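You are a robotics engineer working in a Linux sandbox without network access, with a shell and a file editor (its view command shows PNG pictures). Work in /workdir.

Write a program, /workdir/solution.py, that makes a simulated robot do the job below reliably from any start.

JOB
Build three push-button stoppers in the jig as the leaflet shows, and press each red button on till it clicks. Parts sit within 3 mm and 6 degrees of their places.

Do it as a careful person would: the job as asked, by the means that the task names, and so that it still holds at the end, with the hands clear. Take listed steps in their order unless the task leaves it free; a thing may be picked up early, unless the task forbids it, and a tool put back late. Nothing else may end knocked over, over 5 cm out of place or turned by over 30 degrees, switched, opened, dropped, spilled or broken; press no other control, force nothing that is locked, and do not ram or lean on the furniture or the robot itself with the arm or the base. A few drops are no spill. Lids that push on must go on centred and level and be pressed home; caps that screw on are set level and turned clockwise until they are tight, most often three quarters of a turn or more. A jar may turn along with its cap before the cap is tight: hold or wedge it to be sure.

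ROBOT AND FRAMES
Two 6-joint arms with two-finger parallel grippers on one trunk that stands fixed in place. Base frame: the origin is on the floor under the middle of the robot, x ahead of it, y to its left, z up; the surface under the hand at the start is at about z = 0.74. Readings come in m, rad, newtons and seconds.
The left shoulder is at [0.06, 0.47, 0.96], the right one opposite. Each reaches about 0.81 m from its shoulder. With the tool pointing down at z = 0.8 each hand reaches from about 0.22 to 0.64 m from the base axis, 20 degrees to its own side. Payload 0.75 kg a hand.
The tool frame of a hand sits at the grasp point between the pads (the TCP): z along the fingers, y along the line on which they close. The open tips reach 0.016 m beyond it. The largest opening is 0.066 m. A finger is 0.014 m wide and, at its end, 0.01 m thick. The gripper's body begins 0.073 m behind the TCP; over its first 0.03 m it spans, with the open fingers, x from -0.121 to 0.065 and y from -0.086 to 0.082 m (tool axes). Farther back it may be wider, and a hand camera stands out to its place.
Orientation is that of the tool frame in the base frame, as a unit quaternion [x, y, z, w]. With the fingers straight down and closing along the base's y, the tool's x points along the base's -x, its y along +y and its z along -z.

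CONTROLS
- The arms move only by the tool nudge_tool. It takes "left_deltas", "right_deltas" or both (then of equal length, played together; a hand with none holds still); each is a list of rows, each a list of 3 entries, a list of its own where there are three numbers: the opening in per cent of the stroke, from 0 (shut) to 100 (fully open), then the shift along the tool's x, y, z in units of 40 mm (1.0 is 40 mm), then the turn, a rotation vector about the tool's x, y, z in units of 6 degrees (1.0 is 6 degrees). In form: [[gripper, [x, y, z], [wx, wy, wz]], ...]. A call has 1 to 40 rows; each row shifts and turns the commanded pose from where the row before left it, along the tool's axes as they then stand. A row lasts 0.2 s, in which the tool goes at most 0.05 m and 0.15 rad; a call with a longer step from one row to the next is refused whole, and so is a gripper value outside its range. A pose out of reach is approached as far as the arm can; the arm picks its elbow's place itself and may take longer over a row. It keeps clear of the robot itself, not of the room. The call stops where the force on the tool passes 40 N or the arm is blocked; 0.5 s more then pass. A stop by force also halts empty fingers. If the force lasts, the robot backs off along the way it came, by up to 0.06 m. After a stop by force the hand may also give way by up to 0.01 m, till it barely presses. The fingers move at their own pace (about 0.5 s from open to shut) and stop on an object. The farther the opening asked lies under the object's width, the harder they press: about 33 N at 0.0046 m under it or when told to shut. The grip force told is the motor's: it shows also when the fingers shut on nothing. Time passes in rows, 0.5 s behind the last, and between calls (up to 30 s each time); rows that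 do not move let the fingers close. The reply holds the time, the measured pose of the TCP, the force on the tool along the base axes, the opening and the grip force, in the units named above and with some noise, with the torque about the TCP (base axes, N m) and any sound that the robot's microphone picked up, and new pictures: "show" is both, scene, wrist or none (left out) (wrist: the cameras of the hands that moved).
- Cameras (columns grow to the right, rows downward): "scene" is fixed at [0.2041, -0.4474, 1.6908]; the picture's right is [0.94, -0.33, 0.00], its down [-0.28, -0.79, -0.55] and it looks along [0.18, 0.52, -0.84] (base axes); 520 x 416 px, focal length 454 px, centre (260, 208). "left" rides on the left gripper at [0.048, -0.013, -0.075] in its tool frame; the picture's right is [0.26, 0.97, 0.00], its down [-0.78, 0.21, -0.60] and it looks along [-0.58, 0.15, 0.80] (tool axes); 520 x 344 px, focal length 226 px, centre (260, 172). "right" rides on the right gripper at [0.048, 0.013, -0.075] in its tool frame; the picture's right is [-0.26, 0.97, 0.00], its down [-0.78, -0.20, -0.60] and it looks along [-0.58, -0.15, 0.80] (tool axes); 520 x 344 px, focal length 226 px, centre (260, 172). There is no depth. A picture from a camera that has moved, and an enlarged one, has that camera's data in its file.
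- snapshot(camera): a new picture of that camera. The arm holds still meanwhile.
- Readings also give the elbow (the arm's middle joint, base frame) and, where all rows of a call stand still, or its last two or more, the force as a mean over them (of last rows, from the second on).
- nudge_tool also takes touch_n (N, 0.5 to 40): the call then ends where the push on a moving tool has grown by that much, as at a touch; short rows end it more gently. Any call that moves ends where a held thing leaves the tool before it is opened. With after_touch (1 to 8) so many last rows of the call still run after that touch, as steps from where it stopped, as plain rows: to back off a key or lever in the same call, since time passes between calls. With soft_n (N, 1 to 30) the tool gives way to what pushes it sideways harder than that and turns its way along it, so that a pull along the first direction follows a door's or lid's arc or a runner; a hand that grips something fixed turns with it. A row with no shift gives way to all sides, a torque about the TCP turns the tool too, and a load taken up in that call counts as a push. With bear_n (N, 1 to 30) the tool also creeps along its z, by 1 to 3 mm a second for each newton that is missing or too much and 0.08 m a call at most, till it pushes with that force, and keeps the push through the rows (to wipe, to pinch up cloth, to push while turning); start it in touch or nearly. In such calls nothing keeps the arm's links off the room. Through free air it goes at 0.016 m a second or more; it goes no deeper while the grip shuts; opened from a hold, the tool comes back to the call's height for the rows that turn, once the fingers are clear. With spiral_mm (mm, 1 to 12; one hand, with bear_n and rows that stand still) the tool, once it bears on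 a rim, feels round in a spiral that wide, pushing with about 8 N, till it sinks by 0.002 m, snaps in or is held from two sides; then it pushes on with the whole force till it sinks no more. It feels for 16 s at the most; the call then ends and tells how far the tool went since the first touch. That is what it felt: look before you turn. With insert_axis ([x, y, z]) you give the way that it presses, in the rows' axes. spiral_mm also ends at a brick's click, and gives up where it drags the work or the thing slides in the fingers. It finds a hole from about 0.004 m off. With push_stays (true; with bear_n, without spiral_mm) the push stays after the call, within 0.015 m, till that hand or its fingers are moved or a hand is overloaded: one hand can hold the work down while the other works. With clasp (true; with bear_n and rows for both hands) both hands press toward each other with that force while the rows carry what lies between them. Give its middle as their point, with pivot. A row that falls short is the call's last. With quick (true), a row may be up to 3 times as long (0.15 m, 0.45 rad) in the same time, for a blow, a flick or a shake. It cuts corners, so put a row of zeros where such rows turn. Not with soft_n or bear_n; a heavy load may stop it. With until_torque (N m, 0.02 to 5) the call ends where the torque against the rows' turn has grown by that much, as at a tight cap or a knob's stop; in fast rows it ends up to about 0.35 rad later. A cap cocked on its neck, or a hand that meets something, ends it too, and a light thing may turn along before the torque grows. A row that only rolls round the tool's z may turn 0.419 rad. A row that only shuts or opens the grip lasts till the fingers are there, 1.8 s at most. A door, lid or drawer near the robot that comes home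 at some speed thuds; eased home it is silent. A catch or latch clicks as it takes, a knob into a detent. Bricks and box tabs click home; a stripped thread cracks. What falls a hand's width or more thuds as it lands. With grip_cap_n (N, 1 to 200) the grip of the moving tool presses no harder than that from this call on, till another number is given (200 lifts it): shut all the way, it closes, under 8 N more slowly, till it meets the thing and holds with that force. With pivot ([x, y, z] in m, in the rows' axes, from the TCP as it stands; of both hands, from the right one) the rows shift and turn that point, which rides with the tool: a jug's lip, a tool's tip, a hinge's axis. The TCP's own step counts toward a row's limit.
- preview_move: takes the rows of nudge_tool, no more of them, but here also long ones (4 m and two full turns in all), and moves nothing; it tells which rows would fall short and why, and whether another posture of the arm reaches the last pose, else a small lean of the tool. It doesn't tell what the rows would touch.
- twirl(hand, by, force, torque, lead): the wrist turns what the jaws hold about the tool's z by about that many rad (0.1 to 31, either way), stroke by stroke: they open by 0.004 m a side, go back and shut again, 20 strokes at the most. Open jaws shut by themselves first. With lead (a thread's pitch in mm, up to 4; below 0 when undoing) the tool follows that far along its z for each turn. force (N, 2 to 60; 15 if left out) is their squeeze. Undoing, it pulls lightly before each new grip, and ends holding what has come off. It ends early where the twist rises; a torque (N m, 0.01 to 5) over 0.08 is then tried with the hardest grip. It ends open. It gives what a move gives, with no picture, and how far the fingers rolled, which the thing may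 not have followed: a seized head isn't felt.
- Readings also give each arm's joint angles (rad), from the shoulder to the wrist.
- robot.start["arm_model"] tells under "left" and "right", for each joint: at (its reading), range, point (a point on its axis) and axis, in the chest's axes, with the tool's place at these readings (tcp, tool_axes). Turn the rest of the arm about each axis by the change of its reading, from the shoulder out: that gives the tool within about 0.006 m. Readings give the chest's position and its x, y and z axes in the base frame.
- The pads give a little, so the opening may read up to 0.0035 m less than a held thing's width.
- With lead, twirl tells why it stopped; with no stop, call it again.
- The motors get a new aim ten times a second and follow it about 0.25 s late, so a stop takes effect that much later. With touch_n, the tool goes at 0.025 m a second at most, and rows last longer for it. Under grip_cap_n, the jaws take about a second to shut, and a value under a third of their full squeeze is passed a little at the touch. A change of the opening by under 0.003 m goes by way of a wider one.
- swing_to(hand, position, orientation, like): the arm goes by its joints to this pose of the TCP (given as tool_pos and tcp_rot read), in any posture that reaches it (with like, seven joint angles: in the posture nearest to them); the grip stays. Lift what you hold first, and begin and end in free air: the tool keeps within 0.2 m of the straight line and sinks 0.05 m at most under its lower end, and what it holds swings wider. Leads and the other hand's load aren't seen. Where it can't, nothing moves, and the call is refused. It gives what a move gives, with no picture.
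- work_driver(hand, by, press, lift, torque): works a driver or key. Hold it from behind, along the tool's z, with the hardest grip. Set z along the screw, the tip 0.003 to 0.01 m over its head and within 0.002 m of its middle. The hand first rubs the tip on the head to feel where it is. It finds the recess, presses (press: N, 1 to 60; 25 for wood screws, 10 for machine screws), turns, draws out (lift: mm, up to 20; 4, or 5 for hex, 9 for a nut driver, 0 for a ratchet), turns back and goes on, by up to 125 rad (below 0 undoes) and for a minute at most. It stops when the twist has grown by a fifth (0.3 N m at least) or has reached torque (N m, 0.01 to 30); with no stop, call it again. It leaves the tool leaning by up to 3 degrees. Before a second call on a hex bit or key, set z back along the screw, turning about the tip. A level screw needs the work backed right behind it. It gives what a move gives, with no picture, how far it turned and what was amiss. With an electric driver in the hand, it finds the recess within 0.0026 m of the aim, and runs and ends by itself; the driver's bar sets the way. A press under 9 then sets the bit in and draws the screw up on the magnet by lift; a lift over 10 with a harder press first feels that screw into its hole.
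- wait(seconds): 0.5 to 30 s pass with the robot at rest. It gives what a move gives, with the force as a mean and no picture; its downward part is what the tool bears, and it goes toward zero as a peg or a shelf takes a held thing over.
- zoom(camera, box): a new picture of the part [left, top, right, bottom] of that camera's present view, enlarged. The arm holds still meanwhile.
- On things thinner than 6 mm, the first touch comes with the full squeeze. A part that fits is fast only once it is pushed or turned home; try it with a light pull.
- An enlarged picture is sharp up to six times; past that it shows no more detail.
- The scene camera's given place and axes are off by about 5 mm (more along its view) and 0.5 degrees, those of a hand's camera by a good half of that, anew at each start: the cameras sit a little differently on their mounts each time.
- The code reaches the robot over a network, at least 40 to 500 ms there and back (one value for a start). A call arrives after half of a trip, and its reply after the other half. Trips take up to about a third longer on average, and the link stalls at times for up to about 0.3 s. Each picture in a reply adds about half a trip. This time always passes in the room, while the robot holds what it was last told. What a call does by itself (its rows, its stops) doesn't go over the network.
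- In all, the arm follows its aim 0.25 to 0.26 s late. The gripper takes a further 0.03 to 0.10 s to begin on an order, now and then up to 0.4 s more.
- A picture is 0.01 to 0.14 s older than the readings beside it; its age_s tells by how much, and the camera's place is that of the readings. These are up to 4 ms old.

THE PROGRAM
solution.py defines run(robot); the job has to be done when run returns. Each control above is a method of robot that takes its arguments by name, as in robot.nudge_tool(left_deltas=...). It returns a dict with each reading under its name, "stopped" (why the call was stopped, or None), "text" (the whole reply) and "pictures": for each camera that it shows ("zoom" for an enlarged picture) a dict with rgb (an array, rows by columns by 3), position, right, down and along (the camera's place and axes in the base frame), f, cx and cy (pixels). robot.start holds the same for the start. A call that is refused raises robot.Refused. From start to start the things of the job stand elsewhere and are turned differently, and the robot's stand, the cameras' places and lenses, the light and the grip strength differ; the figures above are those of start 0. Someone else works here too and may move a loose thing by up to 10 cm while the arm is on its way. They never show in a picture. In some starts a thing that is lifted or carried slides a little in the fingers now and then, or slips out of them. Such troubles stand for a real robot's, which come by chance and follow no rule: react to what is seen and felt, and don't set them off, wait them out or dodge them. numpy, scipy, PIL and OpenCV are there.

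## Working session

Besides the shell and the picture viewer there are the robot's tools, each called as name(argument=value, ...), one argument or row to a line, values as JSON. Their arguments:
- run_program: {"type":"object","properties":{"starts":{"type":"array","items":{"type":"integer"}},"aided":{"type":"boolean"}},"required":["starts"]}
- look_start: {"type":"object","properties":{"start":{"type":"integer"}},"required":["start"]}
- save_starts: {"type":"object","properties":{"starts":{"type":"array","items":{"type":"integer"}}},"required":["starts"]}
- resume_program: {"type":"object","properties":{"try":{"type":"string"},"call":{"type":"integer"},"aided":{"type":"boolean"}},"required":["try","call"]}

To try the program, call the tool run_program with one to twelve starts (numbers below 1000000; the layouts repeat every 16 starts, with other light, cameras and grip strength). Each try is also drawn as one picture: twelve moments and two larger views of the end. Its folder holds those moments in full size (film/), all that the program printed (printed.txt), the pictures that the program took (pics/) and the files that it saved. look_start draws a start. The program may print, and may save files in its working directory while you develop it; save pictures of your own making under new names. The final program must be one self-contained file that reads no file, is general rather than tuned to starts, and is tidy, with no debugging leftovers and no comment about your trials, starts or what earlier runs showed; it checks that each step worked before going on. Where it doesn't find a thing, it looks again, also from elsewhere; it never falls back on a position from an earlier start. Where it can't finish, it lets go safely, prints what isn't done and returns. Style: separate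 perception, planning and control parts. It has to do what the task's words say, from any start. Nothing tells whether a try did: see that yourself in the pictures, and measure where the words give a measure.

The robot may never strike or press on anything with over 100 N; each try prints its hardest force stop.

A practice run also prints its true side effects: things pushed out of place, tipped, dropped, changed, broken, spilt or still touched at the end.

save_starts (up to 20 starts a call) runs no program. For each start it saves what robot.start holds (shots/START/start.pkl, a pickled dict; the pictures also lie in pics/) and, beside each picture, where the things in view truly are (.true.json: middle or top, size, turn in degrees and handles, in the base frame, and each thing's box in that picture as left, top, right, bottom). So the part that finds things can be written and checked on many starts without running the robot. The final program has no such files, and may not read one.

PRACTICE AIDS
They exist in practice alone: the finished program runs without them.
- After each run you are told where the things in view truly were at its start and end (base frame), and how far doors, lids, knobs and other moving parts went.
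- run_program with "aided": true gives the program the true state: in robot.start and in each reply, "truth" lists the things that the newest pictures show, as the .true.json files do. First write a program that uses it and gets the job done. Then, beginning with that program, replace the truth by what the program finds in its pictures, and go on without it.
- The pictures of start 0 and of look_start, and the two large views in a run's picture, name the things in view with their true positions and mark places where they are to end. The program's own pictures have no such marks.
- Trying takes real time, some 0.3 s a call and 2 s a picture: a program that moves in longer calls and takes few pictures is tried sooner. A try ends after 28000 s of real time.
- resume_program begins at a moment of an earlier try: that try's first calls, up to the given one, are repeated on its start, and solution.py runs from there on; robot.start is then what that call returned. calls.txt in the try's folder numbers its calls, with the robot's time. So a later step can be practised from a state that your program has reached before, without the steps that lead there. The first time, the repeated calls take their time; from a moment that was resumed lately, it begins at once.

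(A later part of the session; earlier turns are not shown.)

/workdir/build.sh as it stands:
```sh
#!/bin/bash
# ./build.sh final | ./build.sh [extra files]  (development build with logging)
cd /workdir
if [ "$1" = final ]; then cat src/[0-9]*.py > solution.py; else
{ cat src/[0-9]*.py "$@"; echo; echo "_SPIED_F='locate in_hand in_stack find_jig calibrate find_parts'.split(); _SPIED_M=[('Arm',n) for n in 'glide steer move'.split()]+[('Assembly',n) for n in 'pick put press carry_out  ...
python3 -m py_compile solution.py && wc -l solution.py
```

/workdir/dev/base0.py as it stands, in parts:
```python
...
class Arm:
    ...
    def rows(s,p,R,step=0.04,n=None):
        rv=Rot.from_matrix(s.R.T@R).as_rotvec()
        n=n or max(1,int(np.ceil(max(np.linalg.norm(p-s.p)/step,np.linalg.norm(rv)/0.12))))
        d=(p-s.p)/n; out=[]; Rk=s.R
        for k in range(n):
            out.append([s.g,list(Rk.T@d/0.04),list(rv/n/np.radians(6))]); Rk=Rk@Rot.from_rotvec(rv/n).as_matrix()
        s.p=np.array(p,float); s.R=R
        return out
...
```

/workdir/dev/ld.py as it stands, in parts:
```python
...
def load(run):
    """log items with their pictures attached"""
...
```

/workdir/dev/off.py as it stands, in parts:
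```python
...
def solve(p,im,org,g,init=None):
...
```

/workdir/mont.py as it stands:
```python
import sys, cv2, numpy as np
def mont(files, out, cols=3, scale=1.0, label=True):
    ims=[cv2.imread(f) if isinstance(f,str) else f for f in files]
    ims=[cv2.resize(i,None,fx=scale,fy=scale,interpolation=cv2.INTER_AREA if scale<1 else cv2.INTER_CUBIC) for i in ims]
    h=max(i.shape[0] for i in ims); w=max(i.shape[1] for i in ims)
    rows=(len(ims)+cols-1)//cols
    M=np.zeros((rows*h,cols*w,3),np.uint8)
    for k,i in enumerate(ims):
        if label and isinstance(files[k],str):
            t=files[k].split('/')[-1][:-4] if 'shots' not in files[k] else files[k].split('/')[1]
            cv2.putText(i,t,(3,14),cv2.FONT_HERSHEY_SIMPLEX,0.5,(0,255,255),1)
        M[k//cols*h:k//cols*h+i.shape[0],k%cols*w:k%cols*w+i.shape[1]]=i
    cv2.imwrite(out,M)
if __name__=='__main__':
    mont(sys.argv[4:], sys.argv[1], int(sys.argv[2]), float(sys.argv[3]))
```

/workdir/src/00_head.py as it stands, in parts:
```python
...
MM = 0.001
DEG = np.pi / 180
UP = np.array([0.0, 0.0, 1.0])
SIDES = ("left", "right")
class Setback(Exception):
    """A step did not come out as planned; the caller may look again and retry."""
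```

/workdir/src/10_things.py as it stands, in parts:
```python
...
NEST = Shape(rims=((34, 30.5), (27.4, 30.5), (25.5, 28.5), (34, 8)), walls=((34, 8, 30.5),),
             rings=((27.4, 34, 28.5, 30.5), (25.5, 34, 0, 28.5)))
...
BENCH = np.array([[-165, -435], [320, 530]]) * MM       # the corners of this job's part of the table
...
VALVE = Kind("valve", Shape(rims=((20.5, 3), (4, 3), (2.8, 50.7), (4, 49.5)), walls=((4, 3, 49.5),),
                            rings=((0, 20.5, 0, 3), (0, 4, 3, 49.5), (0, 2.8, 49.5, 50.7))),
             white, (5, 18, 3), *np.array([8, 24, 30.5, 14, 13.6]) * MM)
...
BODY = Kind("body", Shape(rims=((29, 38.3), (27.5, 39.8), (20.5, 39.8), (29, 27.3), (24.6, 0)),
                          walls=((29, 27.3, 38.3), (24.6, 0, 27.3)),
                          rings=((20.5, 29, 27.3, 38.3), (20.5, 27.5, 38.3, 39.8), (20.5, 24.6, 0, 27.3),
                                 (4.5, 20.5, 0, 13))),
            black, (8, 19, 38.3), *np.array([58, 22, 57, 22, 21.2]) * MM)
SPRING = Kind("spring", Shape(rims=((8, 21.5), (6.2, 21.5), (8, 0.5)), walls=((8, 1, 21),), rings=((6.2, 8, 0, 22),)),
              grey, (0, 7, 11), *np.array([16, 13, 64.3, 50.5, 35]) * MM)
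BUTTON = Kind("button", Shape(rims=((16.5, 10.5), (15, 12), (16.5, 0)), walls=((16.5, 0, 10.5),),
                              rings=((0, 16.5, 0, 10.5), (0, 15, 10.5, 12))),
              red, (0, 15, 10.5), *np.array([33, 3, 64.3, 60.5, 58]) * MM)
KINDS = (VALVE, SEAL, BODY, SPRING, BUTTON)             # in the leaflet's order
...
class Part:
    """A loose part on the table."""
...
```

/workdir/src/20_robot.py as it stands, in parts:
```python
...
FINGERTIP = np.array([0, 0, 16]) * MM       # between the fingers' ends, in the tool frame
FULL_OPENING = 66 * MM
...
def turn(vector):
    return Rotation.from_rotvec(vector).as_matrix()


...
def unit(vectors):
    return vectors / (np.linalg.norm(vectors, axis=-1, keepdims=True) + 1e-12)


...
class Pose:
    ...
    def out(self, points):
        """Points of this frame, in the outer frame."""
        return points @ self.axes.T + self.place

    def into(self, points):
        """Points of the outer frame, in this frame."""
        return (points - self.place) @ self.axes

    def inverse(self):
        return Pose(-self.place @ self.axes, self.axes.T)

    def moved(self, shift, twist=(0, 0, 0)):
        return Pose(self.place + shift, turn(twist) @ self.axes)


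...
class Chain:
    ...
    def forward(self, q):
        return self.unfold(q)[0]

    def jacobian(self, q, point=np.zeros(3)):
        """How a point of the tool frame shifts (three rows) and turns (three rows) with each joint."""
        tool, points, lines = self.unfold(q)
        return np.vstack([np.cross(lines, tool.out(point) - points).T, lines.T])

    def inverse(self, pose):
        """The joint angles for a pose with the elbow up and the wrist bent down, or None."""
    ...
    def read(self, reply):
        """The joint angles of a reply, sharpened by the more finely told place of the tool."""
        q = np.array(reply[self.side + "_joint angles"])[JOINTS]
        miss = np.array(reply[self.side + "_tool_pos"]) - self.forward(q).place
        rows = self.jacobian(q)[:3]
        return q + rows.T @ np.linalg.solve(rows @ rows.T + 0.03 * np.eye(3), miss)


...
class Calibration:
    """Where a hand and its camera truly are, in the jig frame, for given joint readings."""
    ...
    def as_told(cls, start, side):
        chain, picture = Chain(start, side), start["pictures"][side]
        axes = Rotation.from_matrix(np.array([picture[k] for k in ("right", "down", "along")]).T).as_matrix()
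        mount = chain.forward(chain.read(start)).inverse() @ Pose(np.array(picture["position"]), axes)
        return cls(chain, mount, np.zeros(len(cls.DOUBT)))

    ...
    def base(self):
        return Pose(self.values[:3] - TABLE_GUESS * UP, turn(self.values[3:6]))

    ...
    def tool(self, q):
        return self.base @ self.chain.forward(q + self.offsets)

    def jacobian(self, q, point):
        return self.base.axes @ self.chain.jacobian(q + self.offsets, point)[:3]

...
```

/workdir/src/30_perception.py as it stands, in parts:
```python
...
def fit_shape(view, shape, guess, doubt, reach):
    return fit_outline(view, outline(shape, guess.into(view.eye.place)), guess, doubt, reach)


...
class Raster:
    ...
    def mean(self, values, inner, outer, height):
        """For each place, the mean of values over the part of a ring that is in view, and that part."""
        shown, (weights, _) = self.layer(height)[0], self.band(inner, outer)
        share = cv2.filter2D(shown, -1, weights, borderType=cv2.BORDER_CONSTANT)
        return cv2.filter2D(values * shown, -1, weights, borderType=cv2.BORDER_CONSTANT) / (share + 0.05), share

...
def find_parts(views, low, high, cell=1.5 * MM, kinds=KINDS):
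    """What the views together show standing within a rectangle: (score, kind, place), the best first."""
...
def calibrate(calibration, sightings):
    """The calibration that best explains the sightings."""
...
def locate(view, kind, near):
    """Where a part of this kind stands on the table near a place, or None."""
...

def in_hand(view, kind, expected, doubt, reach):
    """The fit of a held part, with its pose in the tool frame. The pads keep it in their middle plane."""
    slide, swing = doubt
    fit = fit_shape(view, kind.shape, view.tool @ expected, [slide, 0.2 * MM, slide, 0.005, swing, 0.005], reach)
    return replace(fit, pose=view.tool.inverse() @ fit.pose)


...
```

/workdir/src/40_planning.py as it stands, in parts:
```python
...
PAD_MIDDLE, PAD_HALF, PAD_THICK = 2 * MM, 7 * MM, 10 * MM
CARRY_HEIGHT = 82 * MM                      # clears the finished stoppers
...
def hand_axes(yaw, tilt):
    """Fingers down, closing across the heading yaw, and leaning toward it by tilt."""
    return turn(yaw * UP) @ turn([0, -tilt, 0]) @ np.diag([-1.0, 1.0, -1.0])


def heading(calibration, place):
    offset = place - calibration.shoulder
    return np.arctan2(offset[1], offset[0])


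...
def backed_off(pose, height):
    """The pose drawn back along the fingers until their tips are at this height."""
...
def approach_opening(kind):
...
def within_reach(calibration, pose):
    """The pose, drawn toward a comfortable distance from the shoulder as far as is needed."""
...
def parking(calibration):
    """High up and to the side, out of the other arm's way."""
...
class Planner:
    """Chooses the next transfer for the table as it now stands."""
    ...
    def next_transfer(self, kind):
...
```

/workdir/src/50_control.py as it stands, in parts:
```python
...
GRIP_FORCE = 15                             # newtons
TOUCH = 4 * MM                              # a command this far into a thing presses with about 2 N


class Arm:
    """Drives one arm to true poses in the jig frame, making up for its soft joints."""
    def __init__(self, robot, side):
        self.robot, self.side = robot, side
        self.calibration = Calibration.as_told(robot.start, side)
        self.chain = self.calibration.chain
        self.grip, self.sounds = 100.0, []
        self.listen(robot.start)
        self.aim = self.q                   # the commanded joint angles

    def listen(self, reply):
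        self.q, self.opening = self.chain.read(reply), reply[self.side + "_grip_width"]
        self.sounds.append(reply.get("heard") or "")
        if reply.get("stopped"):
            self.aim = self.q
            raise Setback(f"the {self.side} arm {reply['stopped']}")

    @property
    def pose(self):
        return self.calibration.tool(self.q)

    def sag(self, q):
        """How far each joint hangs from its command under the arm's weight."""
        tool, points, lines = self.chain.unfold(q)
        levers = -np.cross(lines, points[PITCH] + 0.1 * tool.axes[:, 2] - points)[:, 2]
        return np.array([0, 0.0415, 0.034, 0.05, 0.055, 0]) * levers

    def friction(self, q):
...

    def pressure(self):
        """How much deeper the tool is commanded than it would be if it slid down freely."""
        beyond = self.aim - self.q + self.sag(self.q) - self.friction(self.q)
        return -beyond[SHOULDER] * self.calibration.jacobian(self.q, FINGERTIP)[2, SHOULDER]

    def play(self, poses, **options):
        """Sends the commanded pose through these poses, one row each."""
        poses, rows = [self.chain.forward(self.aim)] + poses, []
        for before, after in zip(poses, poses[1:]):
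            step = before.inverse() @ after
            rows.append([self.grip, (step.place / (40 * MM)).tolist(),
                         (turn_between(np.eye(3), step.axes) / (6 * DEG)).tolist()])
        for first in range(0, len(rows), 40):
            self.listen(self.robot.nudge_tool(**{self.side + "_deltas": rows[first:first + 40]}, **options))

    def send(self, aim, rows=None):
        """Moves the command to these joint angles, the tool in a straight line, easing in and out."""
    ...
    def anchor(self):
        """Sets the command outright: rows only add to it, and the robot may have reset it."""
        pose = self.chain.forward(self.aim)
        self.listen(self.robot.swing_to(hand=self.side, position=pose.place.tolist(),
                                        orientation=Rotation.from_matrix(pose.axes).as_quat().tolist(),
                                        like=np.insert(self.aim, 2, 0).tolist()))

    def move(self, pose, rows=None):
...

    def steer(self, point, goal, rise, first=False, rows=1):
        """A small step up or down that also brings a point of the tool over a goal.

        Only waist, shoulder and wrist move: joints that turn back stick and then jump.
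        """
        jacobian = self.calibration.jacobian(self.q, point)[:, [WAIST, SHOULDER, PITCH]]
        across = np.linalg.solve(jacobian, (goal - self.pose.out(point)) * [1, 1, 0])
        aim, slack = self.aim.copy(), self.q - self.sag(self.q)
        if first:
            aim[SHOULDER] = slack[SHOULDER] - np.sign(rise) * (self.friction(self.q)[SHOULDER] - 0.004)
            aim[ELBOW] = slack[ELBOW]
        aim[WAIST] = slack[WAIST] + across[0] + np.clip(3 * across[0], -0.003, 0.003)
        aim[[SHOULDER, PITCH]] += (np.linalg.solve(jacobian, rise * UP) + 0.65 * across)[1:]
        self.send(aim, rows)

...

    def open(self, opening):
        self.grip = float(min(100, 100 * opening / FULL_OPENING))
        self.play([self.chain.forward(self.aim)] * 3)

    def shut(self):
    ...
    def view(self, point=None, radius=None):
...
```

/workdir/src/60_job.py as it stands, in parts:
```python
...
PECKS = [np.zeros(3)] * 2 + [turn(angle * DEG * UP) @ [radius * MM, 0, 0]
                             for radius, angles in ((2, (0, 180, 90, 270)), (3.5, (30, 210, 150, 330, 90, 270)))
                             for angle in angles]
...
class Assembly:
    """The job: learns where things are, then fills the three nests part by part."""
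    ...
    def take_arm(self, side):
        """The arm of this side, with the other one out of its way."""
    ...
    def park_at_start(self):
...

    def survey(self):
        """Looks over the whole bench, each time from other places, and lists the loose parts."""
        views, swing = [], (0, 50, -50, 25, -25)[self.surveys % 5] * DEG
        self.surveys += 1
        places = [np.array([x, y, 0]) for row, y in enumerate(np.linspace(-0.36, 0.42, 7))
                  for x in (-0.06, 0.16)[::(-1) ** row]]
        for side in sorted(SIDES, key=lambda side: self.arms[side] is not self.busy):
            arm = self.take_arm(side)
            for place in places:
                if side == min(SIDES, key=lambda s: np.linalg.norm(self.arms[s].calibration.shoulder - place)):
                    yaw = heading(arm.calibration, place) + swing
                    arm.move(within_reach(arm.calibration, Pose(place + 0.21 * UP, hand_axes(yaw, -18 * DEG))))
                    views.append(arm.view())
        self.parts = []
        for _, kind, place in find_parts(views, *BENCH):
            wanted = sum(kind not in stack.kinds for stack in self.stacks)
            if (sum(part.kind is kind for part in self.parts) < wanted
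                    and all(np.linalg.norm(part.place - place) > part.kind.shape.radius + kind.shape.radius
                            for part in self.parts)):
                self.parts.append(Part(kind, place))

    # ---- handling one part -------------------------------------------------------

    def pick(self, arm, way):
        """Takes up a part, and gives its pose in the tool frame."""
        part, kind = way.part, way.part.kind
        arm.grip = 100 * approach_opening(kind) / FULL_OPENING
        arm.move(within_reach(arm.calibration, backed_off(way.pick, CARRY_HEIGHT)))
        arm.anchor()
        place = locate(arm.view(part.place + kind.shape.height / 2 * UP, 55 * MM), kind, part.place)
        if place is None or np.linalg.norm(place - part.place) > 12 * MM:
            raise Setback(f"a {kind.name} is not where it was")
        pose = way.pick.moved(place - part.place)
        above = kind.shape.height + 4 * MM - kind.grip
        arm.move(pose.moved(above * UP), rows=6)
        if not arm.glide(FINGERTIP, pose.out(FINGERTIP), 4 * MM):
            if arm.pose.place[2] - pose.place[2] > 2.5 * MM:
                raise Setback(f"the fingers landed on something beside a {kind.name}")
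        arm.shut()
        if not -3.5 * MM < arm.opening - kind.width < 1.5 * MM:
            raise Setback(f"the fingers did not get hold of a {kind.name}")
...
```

View /workdir/start0/pics/000_scene.png

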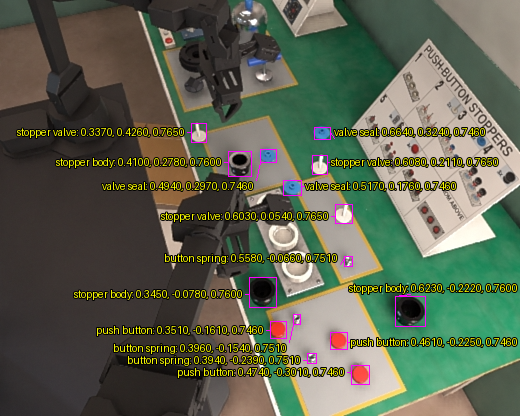

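```bash
cd /workdir && ls runs | tail -12 && ls runs/022_start0 && cat tmp/e1.py tmp/e2.py tmp/e3.py && cat dev/ld.py && ls dev
```

```text
021_start17
021_start18
021_start19
022_start0
023_start0
023_start1
023_start2
023_start3
024_start0
024_start10
024_start11
024_start6
calls.txt
events.pkl
film
film.png
log.pkl
pics
printed.txt
solution.py
exec(open('dev/lib.py').read())
R=Run(sys.argv[1])
for e in R.E:
    if e['name'] in ('study_nests','survey','pick','put','press','recover'): print(e['name'],e['call'],e['end']-e['call'],round(R.clock(e['end']-1)-R.clock(e['call']-1)),e.get('err',''),end=' | ')
print()
for side in SIDES:
    e=[e for e in R.ev('calibrate') if e['out'][1]==side][-1]; c=R.un(e['out']); S=R.un(e['args'][1]); print(side,c.values*1e3); print(np.array([np.linalg.norm(x.miss(c)) for x in S]))
exec(open('dev/lib.py').read())
np.set_printoptions(precision=1,linewidth=250)
R=Run(sys.argv[1]); N=int(sys.argv[2])
for e in R.ev('put')[:N]:
    w=R.un(e['args'][2]); T=R.track(None,e)[:30]; print(w.part.kind.name,w.side,'tilt',round(np.degrees(np.arcsin(-w.put.axes[2,0]))),'held',R.un(e['args'][3]).place*1e3); print(T[:,:4].T)
exec(open('dev/lib.py').read())
R=Run(sys.argv[1]); I=[]; np.set_printoptions(precision=1)
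for e in R.E:
    if e['name'] in sys.argv[2].split(','):
        a=R.un(e['args']); o=R.un(e['out']); v,k=a[:2]
        if len(sys.argv)>3 and k.name not in sys.argv[3].split(','): continue
        if e['name']=='in_hand': im=shown(v,k.shape,v.tool@o.pose); t=f"{(o.pose.place-a[2].place)*1e3} {np.degrees(turn_between(a[2].axes,o.pose.axes))[1]:.1f} s{o.support:.2f} v{o.seen:.2f}"
        if e['name']=='in_stack': im=shown(v,k.shape,o.pose); t=f"{(o.pose.place-a[2].place-k.seat*UP)*1e3} s{o.support:.2f} v{o.seen:.2f}"
        if e['name']=='locate': im=shown(v,k.shape,Pose(a[2] if o is None else o)); t='None' if o is None else f"{(o-a[2])*1e3}"
        cv2.putText(im,f"{e['call']} {t}",(5,335),0,.6,(0,255,255),2); I.append(im)
mont(I[:24],'tmp/a.png',4 if len(I)<17 else 6,.9 if len(I)<17 else .62)
import pickle, glob, json, cv2, numpy as np, os
def load(run):
    """log items with their pictures attached"""
    L=pickle.load(open(run+'/log.pkl','rb')); files=sorted(glob.glob(run+'/pics/*.png')); k=0; out=[]
    fs={}
    for f in files:
        j=json.load(open(f[:-4]+'.json')); fs.setdefault((tuple(np.round(j['position'],4)),round(j['f'],1),round(j['cx'],1),round(j['cy'],1)),[]).append(f)
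    for n,kw,r in L:
        for c,p in r.get('pictures',{}).items():
            key=(tuple(np.round(p['position'],4)),round(p['f'],1),round(p['cx'],1),round(p['cy'],1))
            if fs.get(key): p['file']=fs[key].pop(0)
    return L
def rgb(p): return cv2.imread(p['file'])[...,::-1].copy()
base0.py
cal0.py
kin.py
ld.py
lib.py
main_survey.py
meas.py
mot.py
off.py
run0.py
shim.py
sk0.py
x_steps.py
```

```bash
cd /workdir && cat > tmp/x2.py <<'E'
exec(open('dev/lib.py').read())
np.set_printoptions(precision=1)
P={}
for run in glob.glob('runs/024_*'):
    st=load(run)[0][2]; X=pickle.load(open(run+'/x.pkl','rb'))
    for side,r,name,T in X:
        A=Arm.__new__(Arm); A.calibration=Calibration.as_told(st,side); A.chain=A.calibration.chain; o=[]
        for t in T:
            A.q=t[3:9]; a=t[9:15]; A.aim=a-A.sag(A.q)
            lag=A.chain.forward(A.q).out(FINGERTIP)[2]-A.chain.forward(a).out(FINGERTIP)[2]
            o.append([A.pressure(),lag,t[2]-.088])
        P.setdefault((name,r),[]).append(np.array(o)*1e3)
for k,v in sorted(P.items()):
    v=np.array(v); print(k,'press mean',v[:,:,0].mean(0)[[0,1,2,5,9]],'max',v[:,:,0].max().round(1),'| lag mean',v[:,:,1].mean(0)[[0,1,2,5,9]],'growth max',(v[:,:,1]-v[:,:1,1]).max().round(1),'z0',v[:,0,2].mean().round(1),v[:,0,2].std().round(1))
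E
python3 tmp/x2.py
```

```text
('g3r1s1', 0.54) press mean [0.1 0.6 0.5 0.6 0.7] max 3.9 | lag mean [9.8 9.4 8.9 7.1 6.7] growth max 1.1 z0 -1.2 0.5
('g3r1s1', 0.65) press mean [ 0.4  0.1 -0.2 -0.1  0.5] max 5.8 | lag mean [13.2 11.8 11.   9.2  8.7] growth max 0.5 z0 -0.9 0.6
('g3r1s2', 0.54) press mean [-0.7 -0.5 -0.4 -0.3 -0.2] max 2.0 | lag mean [9.5 9.1 9.2 7.8 8.2] growth max 0.9 z0 -1.6 0.9
('g3r1s2', 0.65) press mean [0.6 0.5 1.3 0.9 1.5] max 5.8 | lag mean [12.6 11.9 11.9 10.1 10. ] growth max 2.2 z0 -1.6 0.8
('g3r3s2', 0.54) press mean [1.  1.3 0.9 0.7 0.3] max 2.8 | lag mean [10.   9.5  8.9  7.7  7.1] growth max 0.2 z0 -0.8 0.6
('g3r3s2', 0.65) press mean [ 0.7  1.1  0.9  0.5 -0.1] max 6.2 | lag mean [12.8 11.9 10.6  8.9  9.7] growth max 1.1 z0 -1.3 1.1
('g4r3s3', 0.54) press mean [0.3 0.8 0.8 0.6 0. ] max 4.8 | lag mean [9.7 9.3 8.8 7.9 8.8] growth max 2.4 z0 -1.3 1.1
('g4r3s3', 0.65) press mean [-0.3  0.3  0.2  0.7  0.6] max 5.8 | lag mean [11.9 11.3 10.5 10.  11.4] growth max 4.2 z0 -2.2 1.8
('g5r1s2', 0.54) press mean [-0.4  0.1 -0.5  0.1 -1.3] max 4.9 | lag mean [9.2 9.1 8.1 7.2 7.9] growth max 1.3 z0 -1.8 0.3
('g5r1s2', 0.65) press mean [0.9 1.4 1.2 1.2 0.3] max 7.2 | lag mean [12.4 11.4 10.4  9.3 10.4] growth max 1.2 z0 -1.7 0.8
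('g5r3s2', 0.54) press mean [-0.9 -0.4 -0.3 -0.3 -1.7] max 3.2 | lag mean [8.8 7.7 6.9 7.  6.9] growth max 3.0 z0 -2.4 1.8
('g5r3s2', 0.65) press mean [-0.2  0.5 -0.1  0.4 -1.5] max 6.4 | lag mean [12.2 11.3  9.9  8.7  9.8] growth max 0.8 z0 -2.0 1.2
```

```bash
cd /workdir && cat > tmp/x3.py <<'E'
exec(open('dev/lib.py').read())
np.set_printoptions(precision=1)
P={}
for run in glob.glob('runs/024_*'):
    for side,r,name,T in pickle.load(open(run+'/x.pkl','rb')):
        P.setdefault((name,r),[]).append(T[:,:3]*1e3)
for k,v in sorted(P.items()):
    v=np.array(v); z=v[:,:,2]; print(k,'min progress 1,2,3 steps',[round((z[:,:-n]-z[:,n:]).min(),1) for n in (1,2,3)],'max 1',(z[:,:-1]-z[:,1:]).max().round(1),'radial mean',v[:,:,0].mean(0),'sd',v[:,:,0].std(0)[[0,2,4,8]])
E
python3 tmp/x3.py
```

```text
('g3r1s1', 0.54) min progress 1,2,3 steps [np.float64(0.0), np.float64(0.8), np.float64(1.7)] max 1 3.4 radial mean [-1.  -1.3 -1.5 -1.9 -2.  -1.7 -1.7 -1.6 -1.2 -0.8] sd [0.9 1.3 0.7 0.9]
('g3r1s1', 0.65) min progress 1,2,3 steps [np.float64(-0.3), np.float64(-0.2), np.float64(1.2)] max 1 4.6 radial mean [-0.6 -1.4 -1.5 -1.5 -1.7 -1.3 -1.1 -1.1 -0.9 -0.8] sd [0.8 1.2 1.  1. ]
('g3r1s2', 0.54) min progress 1,2,3 steps [np.float64(0.0), np.float64(1.4), np.float64(3.3)] max 1 4.6 radial mean [-0.7 -0.9 -0.9 -1.4 -1.6 -1.4 -1.1 -0.7 -0.5 -0.1] sd [1.  1.1 0.7 0.5]
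('g3r1s2', 0.65) min progress 1,2,3 steps [np.float64(0.1), np.float64(1.2), np.float64(3.5)] max 1 5.9 radial mean [-1.  -1.3 -1.2 -1.4 -1.4 -1.4 -1.4 -1.2 -0.8 -0.4] sd [0.6 1.3 1.1 1.1]
('g3r3s2', 0.54) min progress 1,2,3 steps [np.float64(0.9), np.float64(3.2), np.float64(4.9)] max 1 4.9 radial mean [-0.7 -1.  -1.3 -1.1 -1.3 -1.2 -1.4 -1.2 -1.  -0.7] sd [0.5 0.9 1.  0.6]
('g3r3s2', 0.65) min progress 1,2,3 steps [np.float64(-0.7), np.float64(-0.9), np.float64(1.4)] max 1 5.5 radial mean [-0.7 -1.5 -1.9 -2.  -1.7 -1.5 -1.3 -1.  -0.3  0.4] sd [0.7 1.  0.7 1.2]
('g4r3s3', 0.54) min progress 1,2,3 steps [np.float64(0.4), np.float64(2.8), np.float64(5.3)] max 1 6.1 radial mean [-1.3 -1.4 -1.2 -0.6 -1.  -0.7 -0.3 -0.1  0.4  0.4] sd [0.8 1.  0.7 1. ]
('g4r3s3', 0.65) min progress 1,2,3 steps [np.float64(-0.3), np.float64(2.5), np.float64(4.2)] max 1 6.3 radial mean [-1.3 -1.5 -1.6 -1.5 -1.1 -0.7 -0.1 -0.2  0.2  0.4] sd [0.6 0.6 1.  0.7]
('g5r1s2', 0.54) min progress 1,2,3 steps [np.float64(0.1), np.float64(1.2), np.float64(3.3)] max 1 5.2 radial mean [-0.8 -0.9 -1.4 -1.5 -1.1 -0.8 -0.6  0.2  0.7  1. ] sd [0.6 1.  0.7 0.8]
('g5r1s2', 0.65) min progress 1,2,3 steps [np.float64(-0.2), np.float64(0.1), np.float64(0.4)] max 1 5.5 radial mean [-1.1 -1.4 -1.4 -1.3 -1.  -0.6 -0.2 -0.1  0.5  0.6] sd [0.9 1.  0.7 1.2]
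('g5r3s2', 0.54) min progress 1,2,3 steps [np.float64(-0.1), np.float64(0.3), np.float64(2.3)] max 1 5.7 radial mean [-1.3 -2.2 -2.1 -1.4 -0.9 -0.2  0.8  0.8  0.4  0.1] sd [1.  0.9 0.8 0.9]
('g5r3s2', 0.65) min progress 1,2,3 steps [np.float64(-0.7), np.float64(-0.7), np.float64(0.6)] max 1 6.8 radial mean [-1.2 -1.5 -1.6 -1.1 -1.2 -0.9 -0.6  0.1  0.7  0.9] sd [0.8 1.2 0.7 0.8]
```

```bash
cd /workdir && python3 - <<'E'
import re
p='src/50_control.py'; s=open(p).read()
s=s.replace('''TOUCH = 4 * MM                              # a command this far into a thing presses with about 2 N
''','''TOUCH = 8 * MM                              # a command this far into a thing presses with about 4 N
STEERING = 0.4                              # the share of a sideways miss that each step makes up for
''')
a=s.index('    def listen(self, reply):'); b=s.index('    @property\n    def pose')
s=s[:a]+'''    def listen(self, reply):
        self.q, self.opening = self.chain.read(reply), reply[self.side + "_grip_width"]
        self.clicked |= "snap" in (reply.get("heard") or "")
        if reply.get("stopped"):
            self.aim = self.q
            raise Setback(f"the {self.side} arm {reply['stopped']}")

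    def order(self, control, **arguments):
        try:
            self.listen(control(**arguments))
        except self.robot.Refused as refusal:
            raise Setback(f"the {self.side} arm refused a move: {refusal}") from None

    def holds(self, kind):
        return self.grip == 0 and -3.5 * MM < self.opening - kind.width < 1.5 * MM

'''+s[b:]
s=s.replace("self.grip, self.sounds = 100.0, []","self.grip, self.clicked = 100.0, False")
a=s.index('    def pressure(self):'); b=s.index('    def play(self')
s=s[:a]+s[b:]
s=s.replace('''self.listen(self.robot.nudge_tool(**{self.side + "_deltas": rows[first:first + 40]}, **options))''','''self.order(self.robot.nudge_tool, **{self.side + "_deltas": rows[first:first + 40]}, **options)''')
s=s.replace('''        self.listen(self.robot.swing_to(hand=self.side, position=pose.place.tolist(),
                                        orientation=Rotation.from_matrix(pose.axes).as_quat().tolist(),
                                        like=np.insert(self.aim, 2, 0).tolist()))''','''        self.order(self.robot.swing_to, hand=self.side, position=pose.place.tolist(),
                   orientation=Rotation.from_matrix(pose.axes).as_quat().tolist(),
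                   like=np.insert(self.aim, 2, 0).tolist())''')
a=s.index('    def steer(self'); b=s.index('    def open(self')
s=s[:a]+'''    def rise(self, height):
        """Lifts the hand straight up until the fingertips are at least this high."""
        missing = height - self.pose.out(FINGERTIP)[2]
        if missing > 0:
            self.move(self.pose.moved(missing * UP))

    def steer(self, point, goal, drop):
        """A small step down that also draws a point of the tool over a goal. Tells how far the point sank."""
        before = self.pose.out(point)
        shift = (STEERING * (goal - before) * [1, 1, 0] - drop * UP) @ self.calibration.base.axes
        self.send(self.aim + np.linalg.solve(self.chain.jacobian(self.aim), np.r_[shift, 0, 0, 0]), rows=2)
        return before[2] - self.pose.out(point)[2]

    def glide(self, point, goal, step=3 * MM, touch=TOUCH, until=lambda: False):
        """Lowers a point of the tool to a goal. Tells whether it got there without meeting anything."""
        owed = 0
        while owed < touch and not until():
            left = self.pose.out(point)[2] - goal[2]
            if left < 0.7 * MM:
                return True
            drop = np.clip(0.7 * left, 1.5 * MM, step)
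            owed = max(0, owed + drop - self.steer(point, goal, drop))
        return False

'''+s[b:]
open(p,'w').write(s)

p='src/30_perception.py'; s=open(p).read()
a=s.index('def in_hand(')
s=s[:a]+'''def in_hand(view, kind, expected):
    """The fit of a held part, with its pose in the tool frame. The pads keep it in their middle plane."""
    def fit_from(slide, doubt):
        guess = view.tool @ expected @ Pose(-slide * UP)
        return fit_shape(view, kind.shape, guess, [doubt, 0.2 * MM, doubt, 0.005, 0.02, 0.005], 4 * MM)

    fit = fit_from(0, MM)
    slid = max((fit_from(slide, 2 * MM) for slide in np.arange(-3, 13, 3) * MM), key=lambda fit: fit.support)
    fit = slid if slid.support > fit.support + 0.1 else fit
    return replace(fit, pose=view.tool.inverse() @ fit.pose)


def in_stack(view, kind, stack):
    """The fit of a part that was put into a stack, at whichever height it has come to rest."""
    around = [(NEST, 0)] + [(other.shape, other.seat) for other in stack.kinds]

    def fit_at(height):
        rings = tuple((inner, outer, bottom + (seat - height) / MM, top + (seat - height) / MM)
                      for shape, seat in around for inner, outer, bottom, top in shape.rings)
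        return fit_shape(view, replace(kind.shape, rings=kind.shape.rings + rings), Pose(stack.place + height * UP),
                         [MM, MM, 1.5 * MM, 0.02, 0.02, 0.005], 2.5 * MM)

    fit = fit_at(kind.seat)
    high = max((fit_at(height) for height in np.arange(kind.seat + 4 * MM, kind.entry + 4 * MM, 4 * MM)),
               key=lambda fit: fit.support)
    return high if high.support > fit.support + 0.15 else fit
'''
open(p,'w').write(s)

p='src/60_job.py'; s=open(p).read()
a=s.index('    def survey(self):')
s=s[:a]+'''    def survey(self):
        """Looks over the whole bench, each time from other places, and lists the loose parts."""
        views, swing = [], (0, 50, -50, 25, -25)[self.surveys % 5] * DEG
        self.surveys += 1
        places = [np.array([x, y, 0]) for row, y in enumerate(np.linspace(-0.36, 0.42, 7))
                  for x in (-0.06, 0.16)[::(-1) ** row]]
        for side in sorted(SIDES, key=lambda side: self.arms[side] is not self.busy):
            arm = self.take_arm(side)
            for place in places:
                if side == min(SIDES, key=lambda s: np.linalg.norm(self.arms[s].calibration.shoulder - place)):
                    yaw = heading(arm.calibration, place) + swing
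                    arm.move(within_reach(arm.calibration, Pose(place + 0.21 * UP, hand_axes(yaw, -18 * DEG))))
                    views.append(arm.view())
        self.parts = []
        for score, kind, place in find_parts(views, *BENCH):
            if (score > (0.25 if kind is SPRING else 0.4) and self.unfound(kind) > 0
                    and all(np.linalg.norm(part.place - place) > part.kind.shape.radius + kind.shape.radius
                            for part in self.parts)):
                self.parts.append(Part(kind, place))

    def unfound(self, kind):
        return sum(kind not in stack.kinds for stack in self.stacks) - sum(part.kind is kind for part in self.parts)

    # ---- handling one part -------------------------------------------------------

    def pick(self, arm, way):
        """Takes up a part, and gives its pose in the tool frame."""
        part, kind = way.part, way.part.kind
        arm.grip = 100 * approach_opening(kind) / FULL_OPENING
        arm.move(within_reach(arm.calibration, backed_off(way.pick, CARRY_HEIGHT)))
        arm.anchor()
        place = locate(arm.view(part.place + kind.shape.height / 2 * UP, 55 * MM), kind, part.place)
        if place is None or np.linalg.norm(place - part.place) > 12 * MM:
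            raise Setback(f"a {kind.name} is not where it was")
        pose = way.pick.moved(place - part.place)
        arm.move(pose.moved((kind.shape.height + 6 * MM - kind.grip) * UP), rows=6)
        arm.glide(FINGERTIP, pose.out(FINGERTIP), 4 * MM)
        if arm.pose.place[2] - pose.place[2] > 3 * MM:
            raise Setback(f"the fingers landed on something beside a {kind.name}")
        arm.shut()
        upright = turn([0, np.arctan2(*arm.pose.axes[2, ::2]), 0])
        held = self.check_hold(arm, kind, Pose(arm.pose.into(place) * [1, 0, 1], upright))
        arm.move(arm.pose.moved(15 * MM * UP), rows=3)
        arm.move(pose.moved(CARRY_HEIGHT * UP))
        return held

    def check_hold(self, arm, kind, held):
        """Where the part now is in the tool frame; it may have slid in the fingers."""
        if not arm.holds(kind):
            raise Setback(f"there is no {kind.name} in the fingers")
        middle = (arm.pose @ held).out(kind.shape.height / 2 * UP)
        fit = in_hand(arm.view(middle, max(kind.shape.radius, kind.shape.height / 2) + 14 * MM), kind, held)
        return fit.pose if fit.support > 0.45 else held

    def put(self, arm, way, held):
        """Carries the held part to its stack or spot, lowers it there and lets go."""
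        kind, spot = way.part.kind, way.spot
        entry = kind.entry if way.stack else 0
        lead = unit((spot - arm.calibration.shoulder) * [1, 1, 0]) * MM         # the elbow stays behind by this

        def over(place, height):
            return Pose(np.r_[place[:2], height] + lead - way.put.axes @ held.place, way.put.axes)

        def height():
            return arm.pose.out(held.place)[2]

        arm.move(over(spot, CARRY_HEIGHT + 4 * MM))
        arm.anchor()
        held = self.check_hold(arm, kind, held)
        for peck in PECKS:
            # The fingers stop where they would with a part that has not slid down in them.
            lowest = max(spot[2] + (way.put.axes @ held.place)[2] - (spot - way.put.place)[2],
                         kind.seat if way.stack else 0)
            lowest = min(lowest, spot[2])
            arm.move(over(spot + peck, entry + 11 * MM), rows=5)
            if arm.glide(held.place, np.r_[(spot + peck)[:2], max(entry - 5 * MM, lowest)]):
                arm.glide(held.place, np.r_[(spot + peck)[:2], lowest], (3 if kind is VALVE else 5) * MM)
            if height() > lowest + 2 * MM:
                held = self.check_hold(arm, kind, held)
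            if height() < spot[2] + 2.5 * MM:
                arm.open(kind.width + (8 if kind is BODY else 5) * MM)
                return
            arm.move(arm.pose.moved((entry + 16 * MM - height()) * UP))
        raise Setback(f"a {kind.name} does not go into its place")

    def press(self, arm, way):
        """Presses a button on with the shut fingers until it clicks."""
        stack, axes = way.stack, way.put.axes
        corner = FINGERTIP + [PAD_MIDDLE + PAD_HALF * np.clip(-axes[2, 0] / 0.1, -1, 1), 0, 0]
        top = stack.place + (BUTTON.seat + BUTTON.shape.height) * UP
        arm.shut()
        for touch in (2 * TOUCH, 3 * TOUCH, 4 * TOUCH):
            arm.move(Pose(top + 12 * MM * UP - axes @ corner, axes))
            arm.glide(corner, top - 8 * MM * UP, 2 * MM, touch, until=lambda: arm.clicked)
            arm.rise(100 * MM)
            if arm.clicked:
                return
        raise Setback("a button does not click")

    def inspect(self, arm, way):
        """The fit of the part that was just put into a stack."""
        arm.rise(CARRY_HEIGHT)
        arm.open(FULL_OPENING)
        arm.move(within_reach(arm.calibration, backed_off(way.put, 115 * MM)))
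        arm.anchor()
        return in_stack(arm.view(way.stack.nest + 40 * MM * UP, 45 * MM), way.part.kind, way.stack)

    def carry_out(self, way):
        arm, kind, stack = self.take_arm(way.side), way.part.kind, way.stack
        held = self.pick(arm, way)
        arm.clicked = False
        try:
            self.put(arm, way, held)
        except Setback:
            if arm.holds(kind):
                arm.rise(CARRY_HEIGHT + kind.grip)
                self.put(arm, replace(way, put=way.pick, spot=way.part.place, stack=None), held)
                raise
            if not stack:
                raise
        if not stack:
            arm.rise(CARRY_HEIGHT)
            way.part.place = way.spot
            return
        fit = self.inspect(arm, way)
        if fit.support < 0.4:
            raise Setback(f"no {kind.name} has arrived in the nest")
        if kind is BUTTON:
            self.press(arm, way)
        if kind is VALVE:
            stack.place = (stack.nest + fit.pose.out(VALVE.shape.height * UP) * [1, 1, 0]) / 2
        stack.kinds.append(kind)
        self.parts.remove(way.part)

    def recover(self):
        arm = self.busy
        if arm.grip == 0:
            arm.open(arm.opening + 8 * MM)
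        arm.rise(100 * MM)
        arm.open(FULL_OPENING)
        arm.anchor()
        self.survey()

    def build(self):
        self.park_at_start()
        for side in SIDES:
            self.calibrate(side)
        self.survey()
        setbacks = 0
        for kind in KINDS:
            while not all(kind in stack.kinds for stack in self.stacks):
                calibrations = {side: arm.calibration for side, arm in self.arms.items()}
                try:
                    self.carry_out(Planner(calibrations, self.parts, self.stacks).next_transfer(kind))
                except Setback as setback:
                    print(f"Looking again: {str(setback)[:60]}.")
                    setbacks += 1
                    if setbacks > 5:
                        raise
                    self.recover()
        self.busy.move(parking(self.busy.calibration))


def run(robot):
    try:
        Assembly(robot).build()
    except Setback as setback:
        print(f"Not finished: {setback}.")
'''
open(p,'w').write(s)
E
sed -i "s/'pick put press carry_out survey recover study_nests'/'pick put press inspect carry_out survey recover study_nests'/" build.sh && ./build.sh
```

```text
1296 solution.py
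```

```bash
cd /workdir && python3 - <<'E'
p='src/60_job.py'; s=open(p).read()
a=s.index("        arm.move(over(spot, CARRY_HEIGHT + 4 * MM))"); b=s.index("                arm.open(kind.width + (8")
s=s[:a]+'''        def lowest():
            return max(way.put.out(held.place)[2], kind.seat if way.stack else 0)

        arm.move(over(spot, CARRY_HEIGHT + 4 * MM))
        arm.anchor()
        held = self.check_hold(arm, kind, held)
        for peck in PECKS:
            arm.move(over(spot + peck, entry + 11 * MM), rows=5)
            if arm.glide(held.place, np.r_[(spot + peck)[:2], max(entry - 5 * MM, lowest())]):
                arm.glide(held.place, np.r_[(spot + peck)[:2], lowest()], (3 if kind is VALVE else 5) * MM)
            if height() > lowest() + 2 * MM:
                held = self.check_hold(arm, kind, held)
            if height() < lowest() + 2.5 * MM:
'''+s[b:]
open(p,'w').write(s)
E
./build.sh
```

```text
1295 solution.py
```

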